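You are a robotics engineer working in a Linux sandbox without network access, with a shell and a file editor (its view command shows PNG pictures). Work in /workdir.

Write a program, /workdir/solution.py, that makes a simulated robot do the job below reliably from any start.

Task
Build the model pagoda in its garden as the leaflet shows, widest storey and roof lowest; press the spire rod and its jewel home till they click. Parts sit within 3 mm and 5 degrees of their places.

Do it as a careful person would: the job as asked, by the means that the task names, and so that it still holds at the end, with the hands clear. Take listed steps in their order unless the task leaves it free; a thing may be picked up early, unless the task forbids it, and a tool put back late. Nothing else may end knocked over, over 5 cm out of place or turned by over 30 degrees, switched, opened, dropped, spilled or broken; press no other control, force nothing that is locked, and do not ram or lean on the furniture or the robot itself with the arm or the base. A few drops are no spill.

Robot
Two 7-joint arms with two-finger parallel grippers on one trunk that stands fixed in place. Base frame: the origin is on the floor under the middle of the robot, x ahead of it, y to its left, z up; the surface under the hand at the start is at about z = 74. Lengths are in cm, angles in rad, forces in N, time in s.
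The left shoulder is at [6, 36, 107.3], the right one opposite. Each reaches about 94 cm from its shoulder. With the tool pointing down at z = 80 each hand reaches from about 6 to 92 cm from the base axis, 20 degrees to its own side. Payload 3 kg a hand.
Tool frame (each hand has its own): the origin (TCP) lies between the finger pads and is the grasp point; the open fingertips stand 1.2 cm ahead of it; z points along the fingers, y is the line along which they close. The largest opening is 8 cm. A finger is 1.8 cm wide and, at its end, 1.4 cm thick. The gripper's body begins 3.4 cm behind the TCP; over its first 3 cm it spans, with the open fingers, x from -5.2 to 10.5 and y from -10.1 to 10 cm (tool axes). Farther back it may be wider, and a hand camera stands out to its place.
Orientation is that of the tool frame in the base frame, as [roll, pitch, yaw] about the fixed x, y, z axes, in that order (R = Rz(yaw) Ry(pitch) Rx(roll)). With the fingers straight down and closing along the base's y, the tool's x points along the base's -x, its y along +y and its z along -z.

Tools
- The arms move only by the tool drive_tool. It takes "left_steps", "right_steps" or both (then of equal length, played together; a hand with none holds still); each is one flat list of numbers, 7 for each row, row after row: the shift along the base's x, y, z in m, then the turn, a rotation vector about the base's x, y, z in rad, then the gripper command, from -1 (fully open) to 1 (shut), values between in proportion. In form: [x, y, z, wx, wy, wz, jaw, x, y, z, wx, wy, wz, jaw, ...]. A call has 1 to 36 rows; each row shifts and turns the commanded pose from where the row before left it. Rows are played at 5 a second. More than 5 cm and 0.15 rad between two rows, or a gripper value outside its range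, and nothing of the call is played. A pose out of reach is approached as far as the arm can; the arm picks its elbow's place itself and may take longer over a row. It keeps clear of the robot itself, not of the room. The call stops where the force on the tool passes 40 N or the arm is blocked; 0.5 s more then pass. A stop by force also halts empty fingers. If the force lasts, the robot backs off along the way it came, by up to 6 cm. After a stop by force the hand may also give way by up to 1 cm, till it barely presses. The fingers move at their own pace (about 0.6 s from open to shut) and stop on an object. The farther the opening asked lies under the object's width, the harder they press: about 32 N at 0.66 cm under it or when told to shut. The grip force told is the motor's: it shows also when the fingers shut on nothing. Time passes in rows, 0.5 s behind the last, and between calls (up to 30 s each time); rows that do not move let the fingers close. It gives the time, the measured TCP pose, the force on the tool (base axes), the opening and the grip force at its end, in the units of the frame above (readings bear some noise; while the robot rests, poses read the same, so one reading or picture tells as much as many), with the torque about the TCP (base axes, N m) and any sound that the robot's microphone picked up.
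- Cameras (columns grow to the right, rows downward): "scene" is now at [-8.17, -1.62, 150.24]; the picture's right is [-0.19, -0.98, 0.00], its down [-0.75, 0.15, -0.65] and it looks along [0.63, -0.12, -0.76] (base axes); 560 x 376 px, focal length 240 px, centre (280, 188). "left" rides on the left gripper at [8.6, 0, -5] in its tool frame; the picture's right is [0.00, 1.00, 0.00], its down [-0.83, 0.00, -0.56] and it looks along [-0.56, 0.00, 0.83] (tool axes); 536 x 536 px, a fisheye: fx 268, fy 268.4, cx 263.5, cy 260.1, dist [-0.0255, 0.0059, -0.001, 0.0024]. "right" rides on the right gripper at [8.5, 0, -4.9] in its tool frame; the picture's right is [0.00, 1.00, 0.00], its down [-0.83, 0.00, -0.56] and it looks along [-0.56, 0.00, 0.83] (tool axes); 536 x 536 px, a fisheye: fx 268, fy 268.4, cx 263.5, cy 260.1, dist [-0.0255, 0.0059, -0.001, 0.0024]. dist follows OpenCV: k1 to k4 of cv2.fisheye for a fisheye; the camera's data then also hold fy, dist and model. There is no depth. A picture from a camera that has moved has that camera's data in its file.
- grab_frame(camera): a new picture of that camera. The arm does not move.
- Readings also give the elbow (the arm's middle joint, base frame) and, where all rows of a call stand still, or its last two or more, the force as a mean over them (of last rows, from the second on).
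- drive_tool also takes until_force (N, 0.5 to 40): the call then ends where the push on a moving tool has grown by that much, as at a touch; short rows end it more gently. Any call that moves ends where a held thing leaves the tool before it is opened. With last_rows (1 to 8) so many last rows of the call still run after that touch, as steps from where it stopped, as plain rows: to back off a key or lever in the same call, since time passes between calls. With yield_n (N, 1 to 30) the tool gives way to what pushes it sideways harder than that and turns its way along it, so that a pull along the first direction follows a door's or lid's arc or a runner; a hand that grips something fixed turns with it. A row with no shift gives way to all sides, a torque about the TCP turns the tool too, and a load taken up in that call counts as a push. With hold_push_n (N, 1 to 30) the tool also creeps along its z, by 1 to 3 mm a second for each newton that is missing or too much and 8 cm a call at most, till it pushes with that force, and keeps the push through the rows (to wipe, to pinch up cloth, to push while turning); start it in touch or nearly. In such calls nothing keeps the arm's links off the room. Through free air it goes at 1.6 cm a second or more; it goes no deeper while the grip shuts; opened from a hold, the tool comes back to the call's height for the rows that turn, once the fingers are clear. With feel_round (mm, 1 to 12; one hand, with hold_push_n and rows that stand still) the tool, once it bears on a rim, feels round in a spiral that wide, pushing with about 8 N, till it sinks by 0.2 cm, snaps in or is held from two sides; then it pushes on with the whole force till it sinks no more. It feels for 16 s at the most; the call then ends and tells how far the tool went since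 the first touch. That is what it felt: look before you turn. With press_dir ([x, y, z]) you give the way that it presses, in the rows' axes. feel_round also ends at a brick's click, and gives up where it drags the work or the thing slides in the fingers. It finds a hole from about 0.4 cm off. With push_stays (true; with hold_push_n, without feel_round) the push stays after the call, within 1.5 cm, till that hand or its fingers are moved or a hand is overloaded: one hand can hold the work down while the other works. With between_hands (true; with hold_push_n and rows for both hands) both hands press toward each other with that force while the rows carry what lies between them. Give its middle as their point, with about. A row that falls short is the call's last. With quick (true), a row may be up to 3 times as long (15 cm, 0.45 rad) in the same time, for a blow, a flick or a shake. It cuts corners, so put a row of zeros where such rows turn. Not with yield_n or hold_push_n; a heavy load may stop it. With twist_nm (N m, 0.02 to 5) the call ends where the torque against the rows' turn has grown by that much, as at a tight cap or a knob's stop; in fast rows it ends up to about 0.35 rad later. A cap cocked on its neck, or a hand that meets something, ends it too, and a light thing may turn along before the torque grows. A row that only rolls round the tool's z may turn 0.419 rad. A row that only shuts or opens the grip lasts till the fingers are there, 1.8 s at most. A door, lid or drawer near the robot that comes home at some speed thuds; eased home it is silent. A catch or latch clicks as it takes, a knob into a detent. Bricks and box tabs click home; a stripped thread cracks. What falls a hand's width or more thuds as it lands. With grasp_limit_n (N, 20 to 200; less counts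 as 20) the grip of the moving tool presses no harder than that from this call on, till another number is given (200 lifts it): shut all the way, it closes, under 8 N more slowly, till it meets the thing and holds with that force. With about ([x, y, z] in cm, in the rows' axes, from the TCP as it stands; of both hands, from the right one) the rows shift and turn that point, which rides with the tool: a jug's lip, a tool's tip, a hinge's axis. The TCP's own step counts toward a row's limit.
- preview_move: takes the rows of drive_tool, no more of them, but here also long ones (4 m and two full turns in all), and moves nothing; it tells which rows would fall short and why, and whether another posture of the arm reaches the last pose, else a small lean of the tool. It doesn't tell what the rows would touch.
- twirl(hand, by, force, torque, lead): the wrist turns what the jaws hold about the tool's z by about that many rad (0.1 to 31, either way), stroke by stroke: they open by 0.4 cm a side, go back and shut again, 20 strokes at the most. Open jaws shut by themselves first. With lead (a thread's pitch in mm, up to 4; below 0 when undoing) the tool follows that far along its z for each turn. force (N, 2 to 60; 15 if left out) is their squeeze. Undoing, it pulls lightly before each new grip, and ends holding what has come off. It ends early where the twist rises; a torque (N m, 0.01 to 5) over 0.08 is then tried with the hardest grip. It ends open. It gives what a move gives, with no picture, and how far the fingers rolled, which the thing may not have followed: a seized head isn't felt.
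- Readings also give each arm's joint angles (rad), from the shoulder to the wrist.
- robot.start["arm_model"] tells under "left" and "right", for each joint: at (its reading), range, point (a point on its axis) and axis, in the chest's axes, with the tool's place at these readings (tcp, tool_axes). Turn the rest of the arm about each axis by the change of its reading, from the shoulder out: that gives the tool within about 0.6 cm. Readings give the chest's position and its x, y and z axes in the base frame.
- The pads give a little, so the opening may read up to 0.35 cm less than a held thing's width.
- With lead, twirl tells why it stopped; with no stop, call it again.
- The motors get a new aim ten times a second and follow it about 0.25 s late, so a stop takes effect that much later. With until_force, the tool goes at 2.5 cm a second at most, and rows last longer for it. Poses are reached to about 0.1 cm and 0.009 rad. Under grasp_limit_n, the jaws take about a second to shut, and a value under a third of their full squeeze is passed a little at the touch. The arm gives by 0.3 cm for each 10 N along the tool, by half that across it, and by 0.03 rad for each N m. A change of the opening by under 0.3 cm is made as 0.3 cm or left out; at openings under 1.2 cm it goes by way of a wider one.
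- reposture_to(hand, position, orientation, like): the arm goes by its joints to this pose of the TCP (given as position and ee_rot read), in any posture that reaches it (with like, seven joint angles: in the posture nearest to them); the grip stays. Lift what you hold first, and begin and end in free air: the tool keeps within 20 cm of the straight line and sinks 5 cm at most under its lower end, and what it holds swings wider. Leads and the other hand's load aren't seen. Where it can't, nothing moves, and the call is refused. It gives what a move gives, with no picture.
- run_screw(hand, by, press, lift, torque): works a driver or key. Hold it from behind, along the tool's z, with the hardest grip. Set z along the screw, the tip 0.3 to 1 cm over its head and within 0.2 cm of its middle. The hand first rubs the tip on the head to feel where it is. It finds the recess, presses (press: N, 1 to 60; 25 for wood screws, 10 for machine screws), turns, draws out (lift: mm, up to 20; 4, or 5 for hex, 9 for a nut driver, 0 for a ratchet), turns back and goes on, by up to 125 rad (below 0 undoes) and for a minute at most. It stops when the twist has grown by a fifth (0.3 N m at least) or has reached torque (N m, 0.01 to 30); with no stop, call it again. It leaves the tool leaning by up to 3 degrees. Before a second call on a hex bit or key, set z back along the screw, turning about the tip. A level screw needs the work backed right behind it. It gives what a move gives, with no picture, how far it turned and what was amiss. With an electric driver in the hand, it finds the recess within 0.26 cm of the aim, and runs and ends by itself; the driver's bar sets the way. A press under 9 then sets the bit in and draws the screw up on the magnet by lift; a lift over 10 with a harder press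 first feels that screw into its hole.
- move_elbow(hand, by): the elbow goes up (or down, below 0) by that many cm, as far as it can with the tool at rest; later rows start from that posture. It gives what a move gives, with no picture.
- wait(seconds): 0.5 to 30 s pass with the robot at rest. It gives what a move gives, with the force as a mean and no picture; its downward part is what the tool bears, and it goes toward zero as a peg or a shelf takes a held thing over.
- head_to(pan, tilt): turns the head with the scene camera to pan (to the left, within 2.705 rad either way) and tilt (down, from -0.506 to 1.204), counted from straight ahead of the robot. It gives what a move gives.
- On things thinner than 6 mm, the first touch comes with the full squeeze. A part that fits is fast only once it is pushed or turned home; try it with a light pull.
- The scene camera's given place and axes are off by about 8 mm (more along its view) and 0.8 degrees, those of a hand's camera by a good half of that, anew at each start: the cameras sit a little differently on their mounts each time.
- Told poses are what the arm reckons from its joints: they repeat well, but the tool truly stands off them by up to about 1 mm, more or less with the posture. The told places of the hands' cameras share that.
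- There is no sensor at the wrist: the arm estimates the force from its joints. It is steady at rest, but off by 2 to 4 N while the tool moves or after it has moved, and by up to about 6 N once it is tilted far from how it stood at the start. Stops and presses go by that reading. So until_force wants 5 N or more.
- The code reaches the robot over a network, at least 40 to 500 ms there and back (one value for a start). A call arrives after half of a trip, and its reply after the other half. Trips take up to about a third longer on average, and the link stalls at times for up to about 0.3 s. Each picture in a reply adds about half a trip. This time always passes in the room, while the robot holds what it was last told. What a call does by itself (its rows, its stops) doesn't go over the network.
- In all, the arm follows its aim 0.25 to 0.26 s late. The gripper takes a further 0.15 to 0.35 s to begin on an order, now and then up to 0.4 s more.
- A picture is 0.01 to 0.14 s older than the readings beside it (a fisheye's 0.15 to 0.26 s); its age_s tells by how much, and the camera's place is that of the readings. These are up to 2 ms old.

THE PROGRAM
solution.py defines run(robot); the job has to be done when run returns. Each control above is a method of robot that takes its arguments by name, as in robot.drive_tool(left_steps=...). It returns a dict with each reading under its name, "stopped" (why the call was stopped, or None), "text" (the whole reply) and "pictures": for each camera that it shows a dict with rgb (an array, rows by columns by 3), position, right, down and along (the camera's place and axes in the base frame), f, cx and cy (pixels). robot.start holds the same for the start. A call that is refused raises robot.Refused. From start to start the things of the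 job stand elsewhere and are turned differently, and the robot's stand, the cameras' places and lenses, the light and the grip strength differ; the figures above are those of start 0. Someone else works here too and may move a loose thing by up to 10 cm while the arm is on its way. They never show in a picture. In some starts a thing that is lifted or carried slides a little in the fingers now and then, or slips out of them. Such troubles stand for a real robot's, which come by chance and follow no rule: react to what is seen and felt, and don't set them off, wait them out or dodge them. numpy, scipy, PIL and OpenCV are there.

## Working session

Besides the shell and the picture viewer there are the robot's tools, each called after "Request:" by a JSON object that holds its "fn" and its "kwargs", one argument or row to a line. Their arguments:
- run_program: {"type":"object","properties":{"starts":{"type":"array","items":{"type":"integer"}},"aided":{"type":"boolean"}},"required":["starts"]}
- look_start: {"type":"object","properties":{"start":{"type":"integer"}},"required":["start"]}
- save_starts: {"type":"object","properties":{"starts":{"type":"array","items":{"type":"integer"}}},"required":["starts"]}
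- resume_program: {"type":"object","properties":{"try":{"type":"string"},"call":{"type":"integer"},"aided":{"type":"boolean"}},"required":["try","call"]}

Start 0 reads:
t: 0.0
left_position: [47.89, 19.41, 98.89]
left_ee_rot: [3.141, -0.002, 3.142]
left_force: [0.0, 0.0, 0.0]
left_wrist_torque: [0.0, 0.0, 0.0]
left_opening: 8.01
left_finger_force: 0.1
left_joint angles: [0.257, -0.176, 0.119, 2.499, 0.028, 0.819, 0.354]
left_elbow: [8.21, 34.39, 139.79]
right_position: [51.38, -21.47, 103.64]
right_ee_rot: [-3.14, 0.002, -3.14]
right_force: [0.0, 0.0, 0.0]
right_wrist_torque: [0.0, 0.0, 0.0]
right_opening: 8.01
right_finger_force: 0.0
right_joint angles: [0.211, -0.171, 0.098, 2.36, 0.019, 0.953, 0.295]
right_elbow: [8.49, -34.69, 139.8]
chest position: [-0.01, 0.0, 107.31]
chest axes: [[1.0, 0.0, 0.0], [0.0, 1.0, 0.0], [0.0, 0.0, 1.0]]
head pan, tilt: [-0.195, 0.869]
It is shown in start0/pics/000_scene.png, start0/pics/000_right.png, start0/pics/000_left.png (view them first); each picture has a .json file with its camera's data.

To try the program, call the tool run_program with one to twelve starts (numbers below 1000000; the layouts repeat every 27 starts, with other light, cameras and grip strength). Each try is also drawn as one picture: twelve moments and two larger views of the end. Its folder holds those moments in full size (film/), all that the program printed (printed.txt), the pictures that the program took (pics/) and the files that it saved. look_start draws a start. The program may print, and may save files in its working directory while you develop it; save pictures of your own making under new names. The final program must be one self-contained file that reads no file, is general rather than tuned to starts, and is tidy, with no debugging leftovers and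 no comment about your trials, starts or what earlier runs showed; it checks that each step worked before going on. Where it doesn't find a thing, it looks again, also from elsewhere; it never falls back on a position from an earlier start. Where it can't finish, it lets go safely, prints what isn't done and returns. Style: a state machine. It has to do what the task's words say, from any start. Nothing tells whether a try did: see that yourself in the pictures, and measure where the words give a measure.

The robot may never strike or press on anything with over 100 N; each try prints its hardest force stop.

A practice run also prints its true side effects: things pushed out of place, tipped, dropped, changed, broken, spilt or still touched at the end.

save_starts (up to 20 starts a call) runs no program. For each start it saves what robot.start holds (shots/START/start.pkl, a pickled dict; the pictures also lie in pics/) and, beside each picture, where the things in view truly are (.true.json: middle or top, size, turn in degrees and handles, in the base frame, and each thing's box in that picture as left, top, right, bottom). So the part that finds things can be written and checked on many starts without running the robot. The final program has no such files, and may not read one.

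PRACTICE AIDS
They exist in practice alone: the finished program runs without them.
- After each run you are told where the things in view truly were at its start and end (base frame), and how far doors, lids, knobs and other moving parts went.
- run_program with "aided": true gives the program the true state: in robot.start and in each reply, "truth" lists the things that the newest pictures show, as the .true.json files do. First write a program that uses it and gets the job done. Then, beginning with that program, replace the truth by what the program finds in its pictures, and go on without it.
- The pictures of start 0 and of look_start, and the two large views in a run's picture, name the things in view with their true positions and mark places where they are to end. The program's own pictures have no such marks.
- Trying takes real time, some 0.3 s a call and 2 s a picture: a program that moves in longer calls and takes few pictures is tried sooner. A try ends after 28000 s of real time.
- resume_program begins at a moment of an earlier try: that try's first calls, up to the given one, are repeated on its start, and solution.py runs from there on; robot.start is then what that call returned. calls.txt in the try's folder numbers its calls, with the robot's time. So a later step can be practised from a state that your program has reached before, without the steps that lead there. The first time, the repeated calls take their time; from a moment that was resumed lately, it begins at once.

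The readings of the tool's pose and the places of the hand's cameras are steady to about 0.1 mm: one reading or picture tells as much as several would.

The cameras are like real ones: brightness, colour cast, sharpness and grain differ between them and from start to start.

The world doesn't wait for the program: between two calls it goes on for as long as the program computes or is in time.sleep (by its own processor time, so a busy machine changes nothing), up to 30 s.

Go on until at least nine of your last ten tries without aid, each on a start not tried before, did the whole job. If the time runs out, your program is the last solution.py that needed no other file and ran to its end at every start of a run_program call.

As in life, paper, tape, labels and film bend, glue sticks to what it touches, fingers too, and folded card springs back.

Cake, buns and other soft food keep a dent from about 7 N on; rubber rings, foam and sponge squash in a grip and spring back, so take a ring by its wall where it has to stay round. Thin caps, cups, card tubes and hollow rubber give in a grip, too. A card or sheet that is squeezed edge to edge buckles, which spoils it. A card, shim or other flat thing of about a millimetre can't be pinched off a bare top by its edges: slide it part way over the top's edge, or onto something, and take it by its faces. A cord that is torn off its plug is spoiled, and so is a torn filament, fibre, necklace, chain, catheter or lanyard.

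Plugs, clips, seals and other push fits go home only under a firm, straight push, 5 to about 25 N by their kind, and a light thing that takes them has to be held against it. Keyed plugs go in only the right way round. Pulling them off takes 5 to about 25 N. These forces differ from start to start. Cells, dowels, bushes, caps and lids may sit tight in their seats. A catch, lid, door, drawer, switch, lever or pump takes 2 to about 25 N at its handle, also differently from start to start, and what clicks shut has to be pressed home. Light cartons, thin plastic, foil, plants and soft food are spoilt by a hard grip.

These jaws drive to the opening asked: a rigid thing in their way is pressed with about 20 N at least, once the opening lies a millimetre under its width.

```bash
cd /workdir; ls -laR . | head -60; nproc; free -g; python3 -c "import cv2, scipy, numpy; print(cv2.__version__, scipy.__version__, numpy.__version__)"; python3 --version; pip list 2>/dev/null
```

```text
.:
total 16
drwxr-xr-x  4 agent agent 4096 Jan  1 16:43 .
drwxr-xr-x 22 root  root  4096 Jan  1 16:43 ..
drwxr-xr-x  2 agent agent 4096 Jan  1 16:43 pics
drwxr-xr-x  3 agent agent 4096 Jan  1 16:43 start0

./pics:
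total 8
drwxr-xr-x 2 agent agent 4096 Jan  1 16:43 .
drwxr-xr-x 4 agent agent 4096 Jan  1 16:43 ..

./start0:
total 12
drwxr-xr-x 3 agent agent 4096 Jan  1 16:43 .
drwxr-xr-x 4 agent agent 4096 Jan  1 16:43 ..
drwxr-xr-x 2 agent agent 4096 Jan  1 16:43 pics

./start0/pics:
total 1092
drwxr-xr-x 2 agent agent   4096 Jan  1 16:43 .
drwxr-xr-x 3 agent agent   4096 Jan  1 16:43 ..
-rw-r--r-- 1 agent agent    271 Jan  1  1970 000_left.json
-rw-r--r-- 1 agent agent 357854 Jan  1  1970 000_left.png
-rw-r--r-- 1 agent agent    271 Jan  1  1970 000_right.json
-rw-r--r-- 1 agent agent 430961 Jan  1  1970 000_right.png
-rw-r--r-- 1 agent agent    195 Jan  1  1970 000_scene.json
-rw-r--r-- 1 agent agent 301605 Jan  1  1970 000_scene.png
2
               total        used        free      shared  buff/cache   available
Mem:               3           0           3           0           0           3
Swap:              0           0           0
4.12.0 1.16.1 2.3.5
Python 3.13.15
```

View /workdir/start0/pics/000_scene.png

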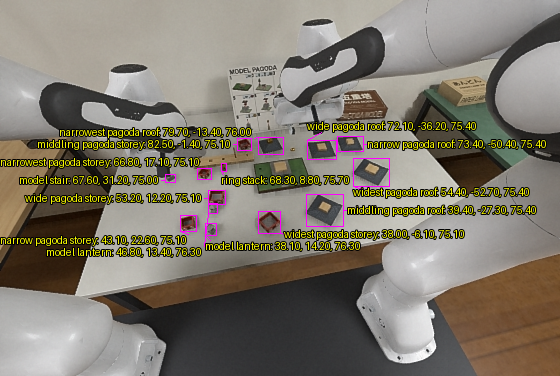

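View /workdir/start0/pics/000_right.png

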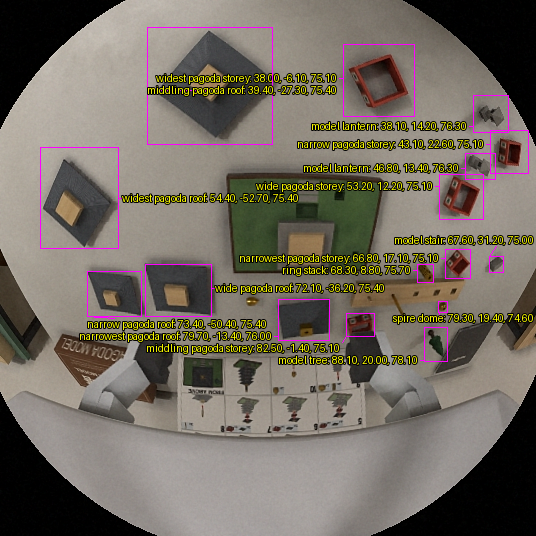

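View /workdir/start0/pics/000_left.png

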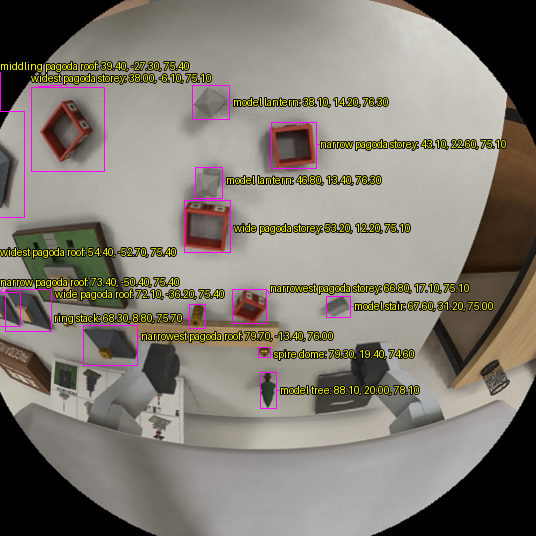

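Request:
{"fn": "save_starts", "kwargs": {
  "starts": [0,1,2,3,4,5,6,7,8,9,10,11,12,13,14,15,16,17,18,19]
}}

```text
shots/0: start.pkl, pics/000_scene.true.json, pics/000_right.true.json, pics/000_left.true.json
shots/1: start.pkl, pics/000_scene.true.json, pics/000_right.true.json, pics/000_left.true.json
shots/2: start.pkl, pics/000_scene.true.json, pics/000_right.true.json, pics/000_left.true.json
shots/3: start.pkl, pics/000_scene.true.json, pics/000_right.true.json, pics/000_left.true.json
shots/4: start.pkl, pics/000_scene.true.json, pics/000_right.true.json, pics/000_left.true.json
shots/5: start.pkl, pics/000_scene.true.json, pics/000_right.true.json, pics/000_left.true.json
shots/6: start.pkl, pics/000_scene.true.json, pics/000_right.true.json, pics/000_left.true.json
shots/7: start.pkl, pics/000_scene.true.json, pics/000_right.true.json, pics/000_left.true.json
shots/8: start.pkl, pics/000_scene.true.json, pics/000_right.true.json, pics/000_left.true.json
shots/9: start.pkl, pics/000_scene.true.json, pics/000_right.true.json, pics/000_left.true.json
shots/10: start.pkl, pics/000_scene.true.json, pics/000_right.true.json, pics/000_left.true.json
shots/11: start.pkl, pics/000_scene.true.json, pics/000_right.true.json, pics/000_left.true.json
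shots/12: start.pkl, pics/000_scene.true.json, pics/000_right.true.json, pics/000_left.true.json
shots/13: start.pkl, pics/000_scene.true.json, pics/000_right.true.json, pics/000_left.true.json
shots/14: start.pkl, pics/000_scene.true.json, pics/000_right.true.json, pics/000_left.true.json
shots/15: start.pkl, pics/000_scene.true.json, pics/000_right.true.json, pics/000_left.true.json
shots/16: start.pkl, pics/000_scene.true.json, pics/000_right.true.json, pics/000_left.true.json
shots/17: start.pkl, pics/000_scene.true.json, pics/000_right.true.json, pics/000_left.true.json
shots/18: start.pkl, pics/000_scene.true.json, pics/000_right.true.json, pics/000_left.true.json
shots/19: start.pkl, pics/000_scene.true.json, pics/000_right.true.json, pics/000_left.true.json
```

```bash
cd /workdir; cat start0/pics/*.json; ls -R shots | head -40
```

```text
{"position": [39.37, 19.43, 103.89], "right": [0.0006, 1.0, -0.0002], "down": [0.8274, -0.0003, 0.5616], "along": [0.5616, -0.0004, -0.8274], "f": 268.0, "cx": 263.5, "cy": 260.1, "fy": 268.4, "dist": [-0.0255, 0.0059, -0.001, 0.0024], "model": "fisheye", "age_s": 0.196}{"position": [42.81, -21.49, 108.52], "right": [-0.0013, 1.0, -0.0017], "down": [0.8259, 0.002, 0.5638], "along": [0.5638, -0.0007, -0.8259], "f": 268.0, "cx": 263.5, "cy": 260.1, "fy": 268.4, "dist": [-0.0255, 0.0059, -0.001, 0.0024], "model": "fisheye", "age_s": 0.184}{"position": [-8.17, -1.62, 150.24], "right": [-0.1935, -0.9811, 0.0], "down": [-0.7496, 0.1479, -0.6452], "along": [0.633, -0.1249, -0.764], "f": 239.6, "cx": 280.0, "cy": 188.0, "age_s": 0.028}shots:
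0
1
10
11
12
13
14
15
16
17
18
19
2
3
4
5
6
7
8
9

shots/0:
pics
start.pkl

shots/0/pics:
000_left.json
000_left.png
000_left.true.json
000_right.json
000_right.png
000_right.true.json
000_scene.json
000_scene.png
000_scene.true.json

shots/1:
pics
start.pkl
```

```bash
cd /workdir; for c in scene right left; do echo == $c; cat shots/0/pics/000_$c.true.json; echo; done; python3 -c "
import pickle
s=pickle.load(open('shots/0/start.pkl','rb'))
for k,v in s.items():
    if k=='pictures':
        for c,p in v.items(): print(c,{a:(b if a!='rgb' else b.shape) for a,b in p.items()})
    else: print(k,':',v)
"
```

```text
== scene
{"time_s": 0.0, "things": [{"name": "widest pagoda storey", "centre": [38.0, -6.1, 75.1], "size": [5.8, 5.8, 2.2], "yaw": -60.0, "tilt": 0, "foot_top_z": [74.0, 76.2], "box": [258, 211, 280, 233]}, {"name": "widest pagoda roof", "centre": [54.4, -52.7, 75.4], "size": [11.4, 11.4, 2.9], "yaw": 132.0, "tilt": 0, "foot_top_z": [74.0, 76.9], "box": [353, 158, 389, 186]}, {"name": "wide pagoda storey", "centre": [53.2, 12.2, 75.1], "size": [5.3, 5.3, 2.2], "yaw": 80.0, "tilt": 0, "foot_top_z": [74.0, 76.2], "box": [208, 190, 225, 204]}, {"name": "wide pagoda roof", "centre": [72.1, -36.2, 75.4], "size": [10.9, 10.9, 2.9], "yaw": -94.0, "tilt": 0, "foot_top_z": [74.0, 76.9], "box": [307, 140, 336, 159]}, {"name": "middling pagoda storey", "centre": [82.5, -1.4, 75.1], "size": [4.8, 4.8, 2.2], "yaw": -162.0, "tilt": 0, "foot_top_z": [74.0, 76.2], "box": [237, 138, 251, 150]}, {"name": "middling pagoda roof", "centre": [39.4, -27.3, 75.4], "size": [10.4, 10.4, 2.9], "yaw": 137.0, "tilt": 0, "foot_top_z": [74.0, 76.9], "box": [306, 194, 343, 226]}, {"name": "narrow pagoda storey", "centre": [43.1, 22.6, 75.1], "size": [4.3, 4.3, 2.2], "yaw": 98.0, "tilt": 0,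 "foot_top_z": [74.0, 76.2], "box": [180, 215, 196, 231]}, {"name": "narrow pagoda roof", "centre": [73.4, -50.4, 75.4], "size": [9.9, 9.9, 2.9], "yaw": -96.0, "tilt": 0, "foot_top_z": [74.0, 76.9], "box": [337, 136, 363, 151]}, {"name": "narrowest pagoda storey", "centre": [66.8, 17.1, 75.1], "size": [3.8, 3.8, 2.2], "yaw": -120.0, "tilt": 0, "foot_top_z": [74.0, 76.2], "box": [197, 168, 211, 179]}, {"name": "narrowest pagoda roof", "centre": [79.7, -13.4, 76.0], "size": [9.4, 9.4, 4.1], "yaw": -82.0, "tilt": 0, "foot_top_z": [74.0, 78.1], "box": [258, 137, 283, 154]}, {"name": "model lantern", "centre": [38.1, 14.2, 76.3], "size": [2.3, 2.3, 4.7], "yaw": 138.0, "tilt": 0, "foot_top_z": [74.0, 78.7], "box": [205, 223, 216, 235]}, {"name": "model lantern", "centre": [46.8, 13.4, 76.3], "size": [2.3, 2.3, 4.7], "yaw": 79.0, "tilt": 0, "foot_top_z": [74.0, 78.7], "box": [208, 203, 217, 213]}, {"name": "model tree", "centre": [88.1, 20.0, 78.1], "size": [3.4, 3.4, 8.3], "yaw": 175.0, "tilt": 0, "foot_top_z": [74.0, 82.3]}, {"name": "model stair", "centre": [67.6, 31.2, 75.0], "size": [3.0, 2.2, 2.0], "yaw": 125.0, "tilt": 0, "foot_top_z": [74.0, 76.0], "box": [165, 174, 175, 182]}, {"name": "spire dome", "centre": [79.3, 19.4, 74.6], "size": [2.1, 2.1, 1.2], "yaw": 86.0, "tilt": 0, "foot_top_z": [74.0, 75.2]}, {"name": "ring stack", "centre": [68.3, 8.8, 75.7], "size": [1.7, 1.7, 3.4], "yaw": 55.0, "tilt": 0, "foot_top_z": [74.0, 77.4], "box": [221, 163, 226, 171]}]}
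== right
{"time_s": 0.0, "things": [{"name": "widest pagoda storey", "centre": [38.0, -6.1, 75.1], "size": [5.8, 5.8, 2.2], "yaw": -60.0, "tilt": 0, "foot_top_z": [74.0, 76.2], "box": [343, 44, 414, 116]}, {"name": "widest pagoda roof", "centre": [54.4, -52.7, 75.4], "size": [11.4, 11.4, 2.9], "yaw": 132.0, "tilt": 0, "foot_top_z": [74.0, 76.9], "box": [40, 147, 118, 248]}, {"name": "wide pagoda storey", "centre": [53.2, 12.2, 75.1], "size": [5.3, 5.3, 2.2], "yaw": 80.0, "tilt": 0, "foot_top_z": [74.0, 76.2], "box": [439, 174, 483, 219]}, {"name": "wide pagoda roof", "centre": [72.1, -36.2, 75.4], "size": [10.9, 10.9, 2.9], "yaw": -94.0, "tilt": 0, "foot_top_z": [74.0, 76.9], "box": [145, 264, 211, 316]}, {"name": "middling pagoda storey", "centre": [82.5, -1.4, 75.1], "size": [4.8, 4.8, 2.2], "yaw": -162.0, "tilt": 0, "foot_top_z": [74.0, 76.2], "box": [346, 313, 374, 336]}, {"name": "middling pagoda roof", "centre": [39.4, -27.3, 75.4], "size": [10.4, 10.4, 2.9], "yaw": 137.0, "tilt": 0, "foot_top_z": [74.0, 76.9], "box": [147, 27, 272, 144]}, {"name": "narrow pagoda storey", "centre": [43.1, 22.6, 75.1], "size": [4.3, 4.3, 2.2], "yaw": 98.0, "tilt": 0, "foot_top_z": [74.0, 76.2], "box": [490, 130, 528, 173]}, {"name": "narrow pagoda roof", "centre": [73.4, -50.4, 75.4], "size": [9.9, 9.9, 2.9], "yaw": -96.0, "tilt": 0, "foot_top_z": [74.0, 76.9], "box": [87, 271, 141, 316]}, {"name": "narrowest pagoda storey", "centre": [66.8, 17.1, 75.1], "size": [3.8, 3.8, 2.2], "yaw": -120.0, "tilt": 0, "foot_top_z": [74.0, 76.2], "box": [445, 249, 470, 278]}, {"name": "narrowest pagoda roof", "centre": [79.7, -13.4, 76.0], "size": [9.4, 9.4, 4.1], "yaw": -82.0, "tilt": 0, "foot_top_z": [74.0, 78.1], "box": [278, 299, 329, 340]}, {"name": "model lantern", "centre": [38.1, 14.2, 76.3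], "size": [2.3, 2.3, 4.7], "yaw": 138.0, "tilt": 0, "foot_top_z": [74.0, 78.7], "box": [473, 95, 508, 132]}, {"name": "model lantern", "centre": [46.8, 13.4, 76.3], "size": [2.3, 2.3, 4.7], "yaw": 79.0, "tilt": 0, "foot_top_z": [74.0, 78.7], "box": [465, 153, 495, 179]}, {"name": "model tree", "centre": [88.1, 20.0, 78.1], "size": [3.4, 3.4, 8.3], "yaw": 175.0, "tilt": 0, "foot_top_z": [74.0, 82.3], "box": [424, 327, 447, 361]}, {"name": "model stair", "centre": [67.6, 31.2, 75.0], "size": [3.0, 2.2, 2.0], "yaw": 125.0, "tilt": 0, "foot_top_z": [74.0, 76.0], "box": [489, 256, 503, 272]}, {"name": "spire dome", "centre": [79.3, 19.4, 74.6], "size": [2.1, 2.1, 1.2], "yaw": 86.0, "tilt": 0, "foot_top_z": [74.0, 75.2], "box": [438, 301, 447, 312]}, {"name": "ring stack", "centre": [68.3, 8.8, 75.7], "size": [1.7, 1.7, 3.4], "yaw": 55.0, "tilt": 0, "foot_top_z": [74.0, 77.4], "box": [417, 264, 433, 282]}]}
== left
{"time_s": 0.0, "things": [{"name": "widest pagoda storey", "centre": [38.0, -6.1, 75.1], "size": [5.8, 5.8, 2.2], "yaw": -60.0, "tilt": 0, "foot_top_z": [74.0, 76.2], "box": [31, 87, 104, 171]}, {"name": "widest pagoda roof", "centre": [54.4, -52.7, 75.4], "size": [11.4, 11.4, 2.9], "yaw": 132.0, "tilt": 0, "foot_top_z": [74.0, 76.9], "box": [-35, 231, -20, 276]}, {"name": "wide pagoda storey", "centre": [53.2, 12.2, 75.1], "size": [5.3, 5.3, 2.2], "yaw": 80.0, "tilt": 0, "foot_top_z": [74.0, 76.2], "box": [184, 200, 230, 252]}, {"name": "wide pagoda roof", "centre": [72.1, -36.2, 75.4], "size": [10.9, 10.9, 2.9], "yaw": -94.0, "tilt": 0, "foot_top_z": [74.0, 76.9], "box": [5, 289, 51, 331]}, {"name": "middling pagoda storey", "centre": [82.5, -1.4, 75.1], "size": [4.8, 4.8, 2.2], "yaw": -162.0, "tilt": 0, "foot_top_z": [74.0, 76.2]}, {"name": "middling pagoda roof",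 "centre": [39.4, -27.3, 75.4], "size": [10.4, 10.4, 2.9], "yaw": 137.0, "tilt": 0, "foot_top_z": [74.0, 76.9], "box": [-33, 111, 24, 217]}, {"name": "narrow pagoda storey", "centre": [43.1, 22.6, 75.1], "size": [4.3, 4.3, 2.2], "yaw": 98.0, "tilt": 0, "foot_top_z": [74.0, 76.2], "box": [271, 122, 316, 168]}, {"name": "narrow pagoda roof", "centre": [73.4, -50.4, 75.4], "size": [9.9, 9.9, 2.9], "yaw": -96.0, "tilt": 0, "foot_top_z": [74.0, 76.9], "box": [-15, 292, 20, 326]}, {"name": "narrowest pagoda storey", "centre": [66.8, 17.1, 75.1], "size": [3.8, 3.8, 2.2], "yaw": -120.0, "tilt": 0, "foot_top_z": [74.0, 76.2], "box": [232, 289, 266, 323]}, {"name": "narrowest pagoda roof", "centre": [79.7, -13.4, 76.0], "size": [9.4, 9.4, 4.1], "yaw": -82.0, "tilt": 0, "foot_top_z": [74.0, 78.1], "box": [83, 325, 137, 365]}, {"name": "model lantern", "centre": [38.1, 14.2, 76.3], "size": [2.3, 2.3, 4.7], "yaw": 138.0, "tilt": 0, "foot_top_z": [74.0, 78.7], "box": [192, 85, 229, 119]}, {"name": "model lantern", "centre": [46.8, 13.4, 76.3], "size": [2.3, 2.3, 4.7], "yaw": 79.0, "tilt": 0, "foot_top_z": [74.0, 78.7], "box": [195, 167, 222, 198]}, {"name": "model tree", "centre": [88.1, 20.0, 78.1], "size": [3.4, 3.4, 8.3], "yaw": 175.0, "tilt": 0, "foot_top_z": [74.0, 82.3], "box": [260, 372, 276, 408]}, {"name": "model stair", "centre": [67.6, 31.2, 75.0], "size": [3.0, 2.2, 2.0], "yaw": 125.0, "tilt": 0, "foot_top_z": [74.0, 76.0], "box": [326, 296, 350, 317]}, {"name": "spire dome", "centre": [79.3, 19.4, 74.6], "size": [2.1, 2.1, 1.2], "yaw": 86.0, "tilt": 0, "foot_top_z": [74.0, 75.2], "box": [258, 347, 270, 357]}, {"name": "ring stack", "centre": [68.3, 8.8, 75.7], "size": [1.7, 1.7, 3.4], "yaw": 55.0, "tilt": 0, "foot_top_z": [74.0, 77.4], "box": [189, 304, 205, 328]}]}
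stopped : None
text : t: 0.0
left_position: [47.89, 19.41, 98.89]
left_ee_rot: [3.141, -0.002, 3.142]
left_force: [0.0, 0.0, 0.0]
left_wrist_torque: [0.0, 0.0, 0.0]
left_opening: 8.01
left_finger_force: 0.1
left_joint angles: [0.257, -0.176, 0.119, 2.499, 0.028, 0.819, 0.354]
left_elbow: [8.21, 34.39, 139.79]
right_position: [51.38, -21.47, 103.64]
right_ee_rot: [-3.14, 0.002, -3.14]
right_force: [0.0, 0.0, 0.0]
right_wrist_torque: [0.0, 0.0, 0.0]
right_opening: 8.01
right_finger_force: 0.0
right_joint angles: [0.211, -0.171, 0.098, 2.36, 0.019, 0.953, 0.295]
right_elbow: [8.49, -34.69, 139.8]
chest position: [-0.01, 0.0, 107.31]
chest axes: [[1.0, 0.0, 0.0], [0.0, 1.0, 0.0], [0.0, 0.0, 1.0]]
head pan, tilt: [-0.195, 0.869]
t : 0.0
left_position : [47.89, 19.41, 98.89]
left_ee_rot : [3.141, -0.002, 3.142]
left_force : [0.0, 0.0, 0.0]
left_wrist_torque : [0.0, 0.0, 0.0]
left_opening : 8.01
left_finger_force : 0.1
left_joint angles : [0.257, -0.176, 0.119, 2.499, 0.028, 0.819, 0.354]
left_elbow : [8.21, 34.39, 139.79]
right_position : [51.38, -21.47, 103.64]
right_ee_rot : [-3.14, 0.002, -3.14]
right_force : [0.0, 0.0, 0.0]
right_wrist_torque : [0.0, 0.0, 0.0]
right_opening : 8.01
right_finger_force : 0.0
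right_joint angles : [0.211, -0.171, 0.098, 2.36, 0.019, 0.953, 0.295]
right_elbow : [8.49, -34.69, 139.8]
chest position : [-0.01, 0.0, 107.31]
chest axes : [[1.0, 0.0, 0.0], [0.0, 1.0, 0.0], [0.0, 0.0, 1.0]]
head pan, tilt : [-0.195, 0.869]
scene {'position': array([ -8.17,  -1.62, 150.24]), 'right': array([-0.1935, -0.9811,  0.    ]), 'down': array([-0.7496,  0.1479, -0.6452]), 'along': array([ 0.633 , -0.1249, -0.764 ]), 'f': 239.6, 'cx': 280.0, 'cy': 188.0, 'age_s': 0.028, 'rgb': (376, 560, 3)}
right {'position': array([ 42.81, -21.49, 108.52]), 'right': array([-0.0013,  1.    , -0.0017]), 'down': array([0.8259, 0.002 , 0.5638]), 'along': array([ 5.638e-01, -7.000e-04, -8.259e-01]), 'f': 268.0, 'cx': 263.5, 'cy': 260.1, 'fy': 268.4, 'dist': array([-0.0255,  0.0059, -0.001 ,  0.0024]), 'model': 'fisheye', 'age_s': 0.184, 'rgb': (536, 536, 3)}
left {'position': array([ 39.37,  19.43, 103.89]), 'right': array([ 6.e-04,  1.e+00, -2.e-04]), 'down': array([ 8.274e-01, -3.000e-04,  5.616e-01]), 'along': array([ 5.616e-01, -4.000e-04, -8.274e-01]), 'f': 268.0, 'cx': 263.5, 'cy': 260.1, 'fy': 268.4, 'dist': array([-0.0255,  0.0059, -0.001 ,  0.0024]), 'model': 'fisheye', 'age_s': 0.196, 'rgb': (536, 536, 3)}
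arm_model : {'left': {'at': [0.25744, -0.17575, 0.11956, 2.49879, 0.0288, 0.81873, 0.35448], 'range': [[-2.86234, 2.86234], [-1.72788, 1.72788], [-2.86234, 2.86234], [0.10472, 3.03687], [-2.86234, 2.86234], [-0.57596, 3.12414], [-3.64774, 2.07694]], 'point': [[6.0, 36.0, 0.0], [6.0, 36.0, 0.0], [0.66, 37.41, 31.11], [8.21, 34.4, 32.55], [39.67, 22.47, 12.29], [39.67, 22.47, 12.29], [47.91, 19.41, 1.58]], 'axis': [[0.0, 0.0, -1.0], [0.2545, 0.9671, 0.0], [0.1691, -0.0445, -0.9846], [0.3662, 0.9303, 0.0208], [-0.6838, 0.2539, 0.6841], [0.3479, 0.9375, -0.0001], [0.0012, -0.0003, 1.0]], 'slides': [False, False, False, False, False, False, False], 'tcp': [47.9, 19.41, -8.42], 'tool_axes': [[-1.0, 0.0009, 0.0012], [0.0009, 1.0, 0.0003], [-0.0012, 0.0003, -1.0]]}, 'right': {'at': [0.21101, -0.17174, 0.09739, 2.35899, 0.01833, 0.95312, 0.29514], 'range': [[-2.86234, 2.86234], [-1.72788, 1.72788], [-2.86234, 2.86234], [0.10472, 3.03687], [-2.86234, 2.86234], [-0.57596, 3.12414], [-3.64774, 2.07694]], 'point': [[6.0, -36.0, 0.0], [6.0, -36.0, 0.0], [0.72, -37.13, 31.14], [8.46, -34.65, 32.54], [42.94, -23.99, 17.04], [42.94, -23.99, 17.04], [51.37, -21.44, 6.35]], 'axis': [[0.0, 0.0, 1.0], [-0.2095, 0.9778, 0.0], [-0.1671, -0.0358, 0.9853], [-0.3022, 0.9531, -0.0166], [0.7802, 0.2373, -0.5787], [-0.2921, 0.9564, -0.0016], [0.001, -0.0014, -1.0]], 'slides': [False, False, False, False, False, False, False], 'tcp': [51.38, -21.45, -3.65], 'tool_axes': [[-1.0, -0.0012, -0.001], [-0.0012, 1.0, -0.0014], [0.001, -0.0014, -1.0]]}}
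```

Request:
{"fn": "save_starts", "kwargs": {
  "starts": [20,21,22,23,24,25,26]
}}

```text
shots/20: start.pkl, pics/000_scene.true.json, pics/000_right.true.json, pics/000_left.true.json
shots/21: start.pkl, pics/000_scene.true.json, pics/000_right.true.json, pics/000_left.true.json
shots/22: start.pkl, pics/000_scene.true.json, pics/000_right.true.json, pics/000_left.true.json
shots/23: start.pkl, pics/000_scene.true.json, pics/000_right.true.json, pics/000_left.true.json
shots/24: start.pkl, pics/000_scene.true.json, pics/000_right.true.json, pics/000_left.true.json
shots/25: start.pkl, pics/000_scene.true.json, pics/000_right.true.json, pics/000_left.true.json
shots/26: start.pkl, pics/000_scene.true.json, pics/000_right.true.json, pics/000_left.true.json
```

```bash
cd /workdir; mkdir -p v; python3 -c "
import cv2, numpy as np
for k in range(3):
    ims=[cv2.imread(f'shots/{i}/pics/000_scene.png') for i in range(9*k,9*k+9)]
    print([i.shape for i in ims])
    ims=[cv2.resize(i,(560,376)) for i in ims]
    g=np.vstack([np.hstack(ims[3*r:3*r+3]) for r in range(3)])
    cv2.imwrite(f'v/scenes{k}.png',g)
cv2.imwrite('v/r0.png',cv2.resize(cv2.imread('shots/0/pics/000_right.png'),None,fx=3,fy=3,interpolation=cv2.INTER_CUBIC))
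"
```

```text
[(376, 560, 3), (376, 560, 3), (376, 560, 3), (376, 560, 3), (376, 560, 3), (376, 560, 3), (376, 560, 3), (376, 560, 3), (376, 560, 3)]
[(376, 560, 3), (376, 560, 3), (376, 560, 3), (376, 560, 3), (376, 560, 3), (376, 560, 3), (376, 560, 3), (376, 560, 3), (376, 560, 3)]
[(376, 560, 3), (376, 560, 3), (376, 560, 3), (376, 560, 3), (376, 560, 3), (376, 560, 3), (376, 560, 3), (376, 560, 3), (376, 560, 3)]
```

View /workdir/v/scenes0.png

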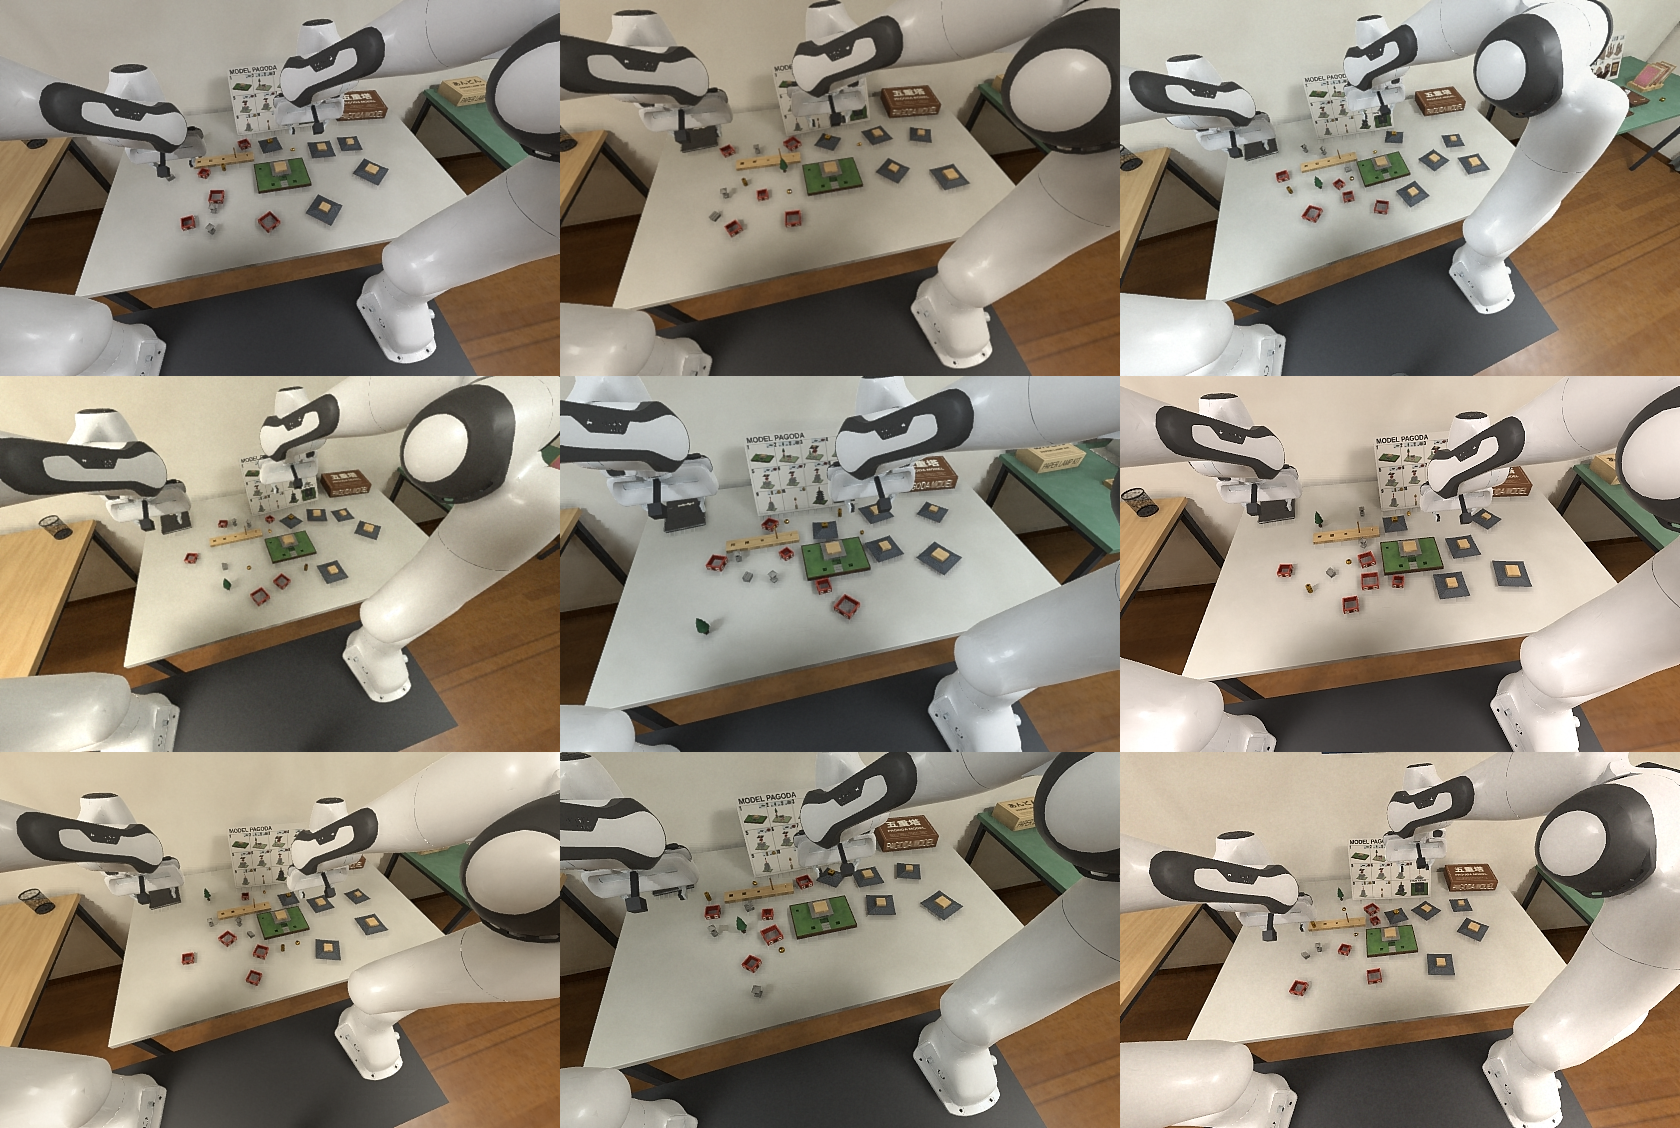

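View /workdir/v/r0.png

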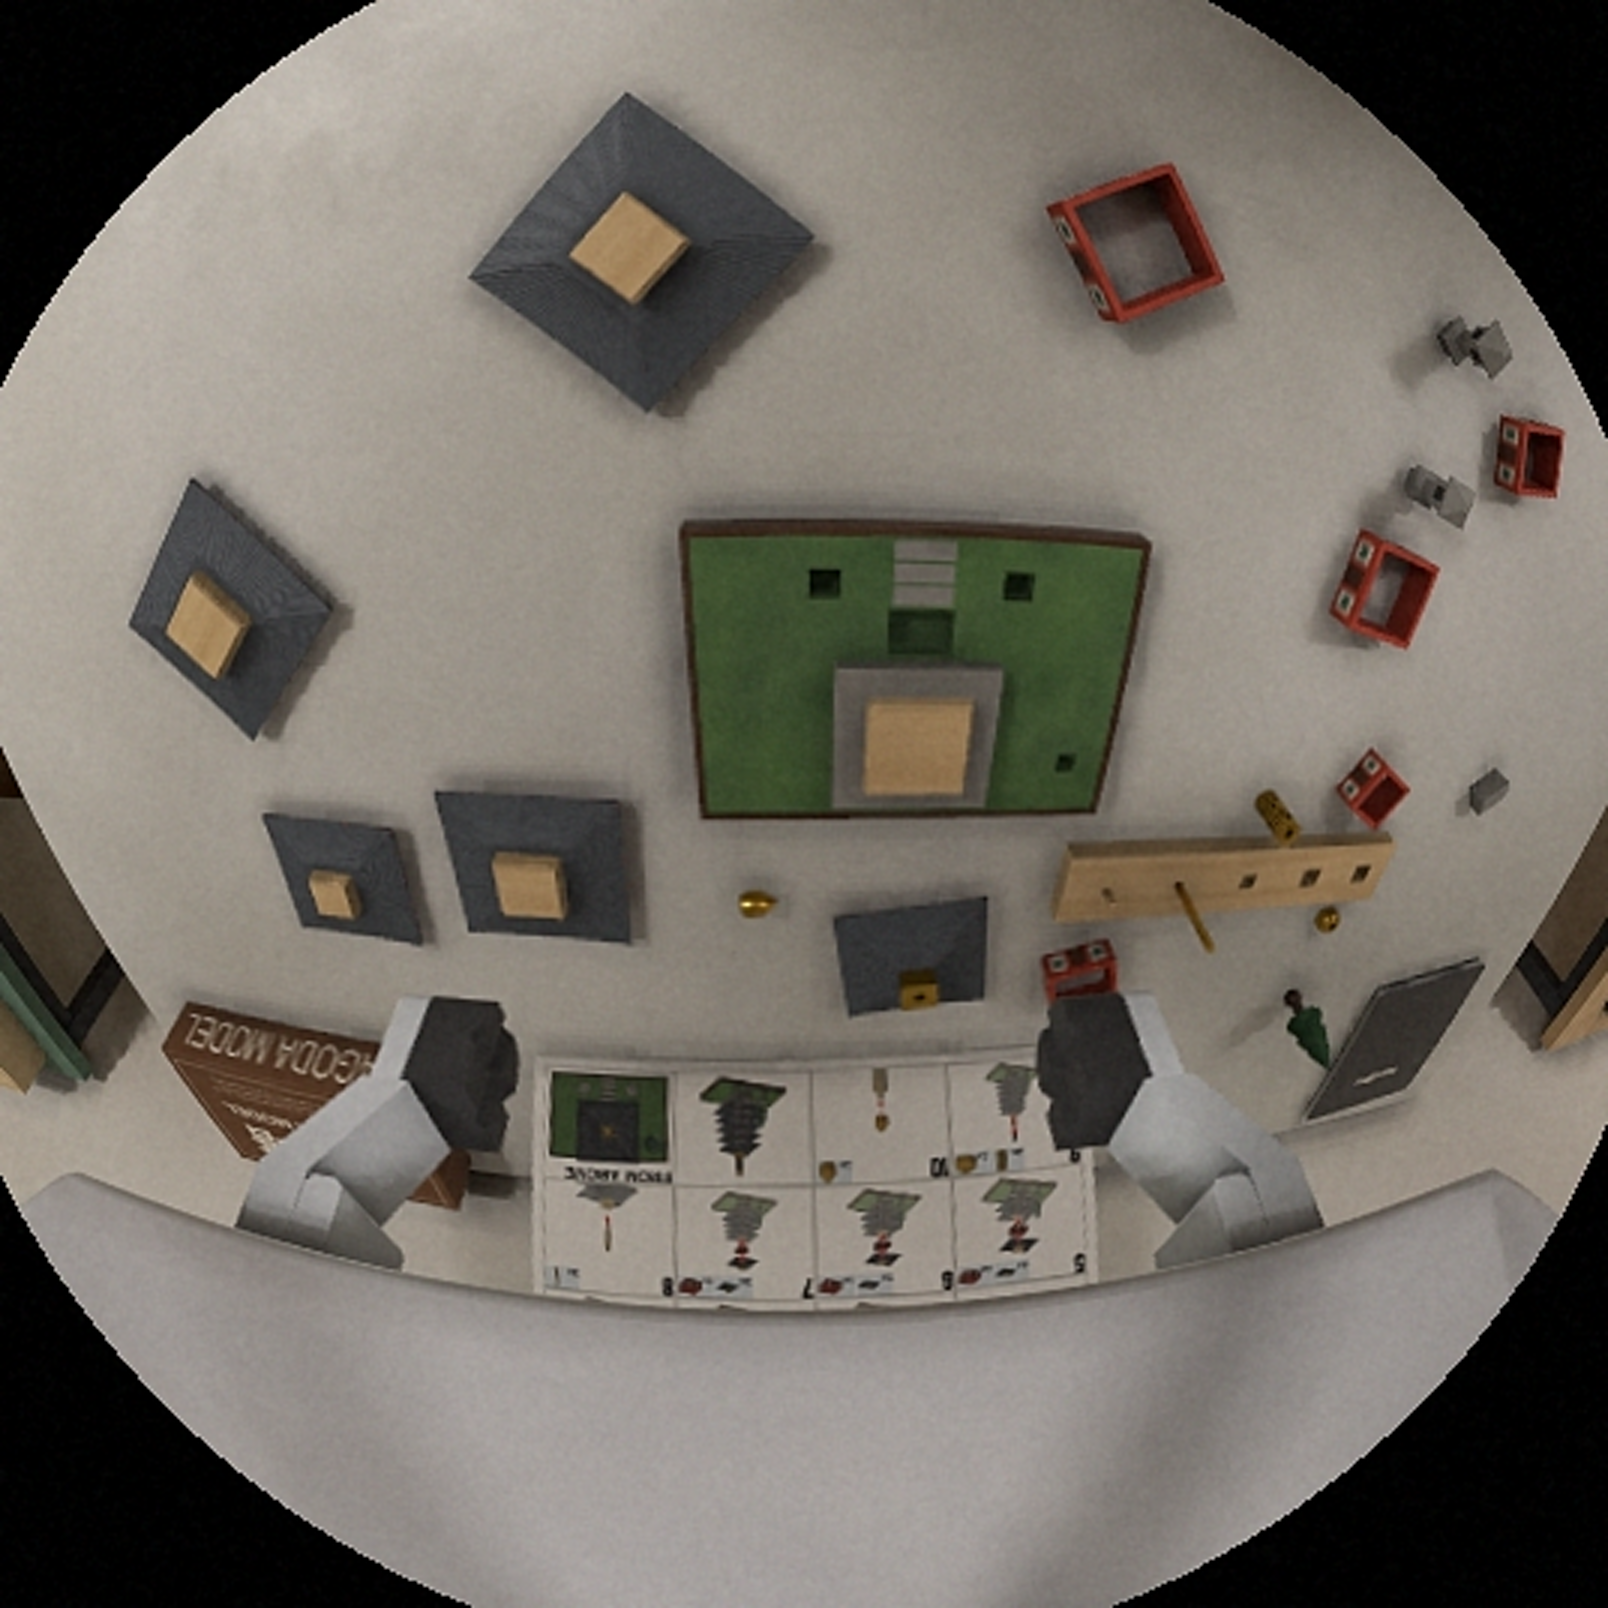

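```bash
cd /workdir; cat > stats.py <<'E'
import json, pickle, numpy as np, collections
D=collections.defaultdict(list)
for s in range(27):
    seen={}
    for c in ('scene','right','left'):
        for t in json.load(open(f'shots/{s}/pics/000_{c}.true.json'))['things']:
            seen[(t['name'],tuple(t.get('centre',t.get('top',[0]))))]=t
    st=pickle.load(open(f'shots/{s}/start.pkl','rb'))
    print(s,len(seen),st['left_position'],st['right_position'],st['chest position'],st['pictures']['right']['f'],st['pictures']['right']['cx'],st['pictures']['right']['dist'], sorted(set(t['foot_top_z'][0] for t in seen.values())))
    for k,t in seen.items(): D[k[0]].append((s,t))
for n,L in D.items():
    C=np.array([t['centre'] for s,t in L]); S=np.array([t['size'] for s,t in L])
    print(n,len(L),C.min(0),C.max(0),S.min(0),S.max(0),set(t['tilt'] for s,t in L),set(k for s,t in L for k in t))
E
python3 stats.py
```

```text
0 16 [47.89, 19.41, 98.89] [51.38, -21.47, 103.64] [-0.01, 0.0, 107.31] 268.0 263.5 [-0.0255  0.0059 -0.001   0.0024] [74.0]
1 16 [53.89, 21.98, 106.53] [52.98, -13.34, 106.36] [0.0, 0.0, 107.31] 268.0 263.5 [-0.0255  0.0059 -0.001   0.0024] [74.0]
2 16 [59.31, 25.12, 101.11] [59.21, -19.45, 105.04] [-0.01, 0.01, 107.31] 268.0 263.5 [-0.0255  0.0059 -0.001   0.0024] [74.0]
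3 16 [50.0, 19.49, 108.59] [58.62, -23.43, 107.41] [0.02, 0.01, 107.29] 268.0 263.5 [-0.0255  0.0059 -0.001   0.0024] [74.0]
4 16 [51.6, 22.53, 108.77] [47.48, -21.7, 105.7] [-0.01, 0.0, 107.31] 268.0 263.5 [-0.0255  0.0059 -0.001   0.0024] [74.0]
5 16 [59.0, 26.36, 102.43] [53.06, -25.97, 98.12] [0.01, -0.0, 107.3] 268.0 263.5 [-0.0255  0.0059 -0.001   0.0024] [74.0]
6 16 [55.08, 19.1, 104.63] [45.74, -32.15, 101.93] [0.01, -0.0, 107.3] 268.0 263.5 [-0.0255  0.0059 -0.001   0.0024] [74.0]
7 16 [47.31, 24.53, 104.9] [50.69, -17.88, 102.16] [0.0, 0.0, 107.31] 268.0 263.5 [-0.0255  0.0059 -0.001   0.0024] [74.0]
8 16 [45.79, 27.43, 100.56] [62.74, -14.76, 108.06] [0.03, -0.0, 107.3] 268.0 263.5 [-0.0255  0.0059 -0.001   0.0024] [74.0, 75.5]
9 16 [51.98, 18.82, 101.53] [44.45, -26.08, 102.31] [0.0, -0.01, 107.29] 268.0 263.5 [-0.0255  0.0059 -0.001   0.0024] [74.0]
10 16 [47.28, 24.47, 105.25] [56.86, -19.46, 104.01] [0.0, 0.02, 107.3] 268.0 263.5 [-0.0255  0.0059 -0.001   0.0024] [74.0]
11 16 [60.34, 23.46, 101.78] [46.97, -21.09, 104.01] [0.01, -0.0, 107.3] 268.0 263.5 [-0.0255  0.0059 -0.001   0.0024] [73.8, 74.0, 75.5]
12 16 [64.55, 26.75, 103.13] [58.0, -20.09, 99.87] [0.0, 0.01, 107.29] 268.0 263.5 [-0.0255  0.0059 -0.001   0.0024] [74.0]
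13 16 [45.98, 25.22, 105.45] [53.53, -18.26, 107.9] [0.01, -0.01, 107.3] 268.0 263.5 [-0.0255  0.0059 -0.001   0.0024] [74.0]
14 16 [54.98, 34.86, 101.31] [40.62, -5.88, 105.05] [0.01, 0.0, 107.29] 268.0 263.5 [-0.0255  0.0059 -0.001   0.0024] [74.0]
15 16 [67.22, 18.8, 101.33] [55.0, -29.4, 108.58] [0.02, -0.01, 107.29] 268.0 263.5 [-0.0255  0.0059 -0.001   0.0024] [74.0]
16 16 [50.98, 33.72, 101.49] [54.9, -12.87, 105.11] [0.01, -0.0, 107.3] 268.0 263.5 [-0.0255  0.0059 -0.001   0.0024] [74.0]
17 16 [46.52, 28.9, 99.94] [50.85, -8.8, 99.38] [0.0, -0.01, 107.3] 268.0 263.5 [-0.0255  0.0059 -0.001   0.0024] [74.0]
18 16 [51.07, 26.59, 102.82] [57.23, -16.29, 105.72] [-0.02, -0.01, 107.32] 268.0 263.5 [-0.0255  0.0059 -0.001   0.0024] [74.0]
19 16 [55.44, 24.81, 99.15] [62.54, -15.68, 106.71] [-0.0, 0.0, 107.28] 268.0 263.5 [-0.0255  0.0059 -0.001   0.0024] [74.0]
20 16 [62.46, 30.8, 107.06] [58.34, -22.41, 107.47] [0.01, 0.01, 107.31] 268.0 263.5 [-0.0255  0.0059 -0.001   0.0024] [74.0]
21 16 [49.46, 24.57, 99.14] [55.51, -18.84, 100.75] [-0.0, 0.01, 107.32] 268.0 263.5 [-0.0255  0.0059 -0.001   0.0024] [74.0]
22 16 [63.56, 18.23, 103.67] [51.95, -21.9, 99.01] [0.01, 0.01, 107.28] 268.0 263.5 [-0.0255  0.0059 -0.001   0.0024] [74.0]
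23 16 [55.02, 35.68, 106.8] [61.57, -20.01, 98.78] [-0.0, 0.01, 107.3] 268.0 263.5 [-0.0255  0.0059 -0.001   0.0024] [74.0]
24 16 [63.71, 17.91, 105.63] [57.07, -27.9, 104.49] [0.01, 0.0, 107.32] 268.0 263.5 [-0.0255  0.0059 -0.001   0.0024] [74.0]
25 16 [55.72, 20.19, 99.54] [61.39, -19.79, 107.67] [-0.01, -0.01, 107.3] 268.0 263.5 [-0.0255  0.0059 -0.001   0.0024] [74.0]
26 16 [48.73, 27.13, 104.62] [56.55, -16.35, 106.07] [0.0, 0.0, 107.31] 268.0 263.5 [-0.0255  0.0059 -0.001   0.0024] [74.0]
widest pagoda storey 27 [ 34.1 -14.4  75.1] [90.8 34.5 75.1] [5.8 5.8 2.2] [5.8 5.8 2.2] {0} {'foot_top_z', 'box', 'size', 'name', 'tilt', 'centre', 'yaw'}
widest pagoda roof 27 [ 40.3 -67.5  75.4] [ 64.3 -43.1  75.4] [11.4 11.4  2.9] [11.4 11.4  2.9] {0} {'foot_top_z', 'box', 'size', 'name', 'tilt', 'centre', 'yaw'}
wide pagoda storey 27 [ 33.9 -37.2  75.1] [82.5 34.9 75.1] [5.3 5.3 2.2] [5.3 5.3 2.2] {0} {'foot_top_z', 'box', 'size', 'name', 'tilt', 'centre', 'yaw'}
wide pagoda roof 27 [ 56.7 -48.2  75.4] [ 80.7 -16.8  75.4] [10.9 10.9  2.9] [10.9 10.9  2.9] {0} {'foot_top_z', 'box', 'size', 'name', 'tilt', 'centre', 'yaw'}
middling pagoda storey 27 [ 33.1 -21.9  75.1] [88.2 36.7 75.1] [4.8 4.8 2.2] [4.8 4.8 2.2] {0} {'foot_top_z', 'box', 'size', 'name', 'tilt', 'centre', 'yaw'}
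middling pagoda roof 27 [ 38.7 -49.7  75.4] [ 60.3 -18.8  75.4] [10.4 10.4  2.9] [10.4 10.4  2.9] {0} {'foot_top_z', 'box', 'size', 'name', 'tilt', 'centre', 'yaw'}
narrow pagoda storey 27 [ 38.3 -13.5  75.1] [86.4 31.1 75.1] [4.3 4.3 2.2] [4.3 4.3 2.2] {0} {'foot_top_z', 'box', 'size', 'name', 'tilt', 'centre', 'yaw'}
narrow pagoda roof 27 [ 62.2 -69.   75.4] [ 80.1 -30.3  75.4] [9.9 9.9 2.9] [9.9 9.9 2.9] {0} {'foot_top_z', 'box', 'size', 'name', 'tilt', 'centre', 'yaw'}
narrowest pagoda storey 27 [ 41.6 -30.2  75.1] [86.5 37.  75.1] [3.8 3.8 2.2] [3.8 3.8 2.2] {0} {'foot_top_z', 'box', 'size', 'name', 'tilt', 'centre', 'yaw'}
narrowest pagoda roof 27 [ 74.3 -33.4  76. ] [82.  -2.5 76. ] [9.4 9.4 4.1] [9.4 9.4 4.1] {0} {'foot_top_z', 'box', 'size', 'name', 'tilt', 'centre', 'yaw'}
model lantern 54 [ 34.3 -15.2  75.1] [87.2 38.4 76.3] [2.3 2.3 4.7] [2.3 2.3 4.7] {0, 87} {'foot_top_z', 'box', 'size', 'name', 'tilt', 'centre', 'yaw'}
model tree 27 [ 39.7 -21.3  78.1] [93.2 27.  78.1] [3.4 3.4 8.3] [3.4 3.4 8.3] {0} {'foot_top_z', 'box', 'size', 'name', 'tilt', 'centre', 'yaw'}
model stair 27 [ 44.8 -13.5  75. ] [87.9 34.2 75. ] [3.  2.2 2. ] [3.  2.2 2. ] {0} {'foot_top_z', 'box', 'size', 'name', 'tilt', 'centre', 'yaw'}
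spire dome 27 [ 41.4 -36.5  74.6] [85.1 22.2 74.6] [2.1 2.1 1.2] [2.1 2.1 1.2] {0} {'foot_top_z', 'box', 'size', 'name', 'tilt', 'centre', 'yaw'}
ring stack 27 [ 44.5 -27.7  75.7] [85.8 29.8 77.2] [1.7 1.7 3.4] [1.7 1.7 3.4] {0} {'foot_top_z', 'box', 'size', 'name', 'tilt', 'centre', 'yaw'}
```

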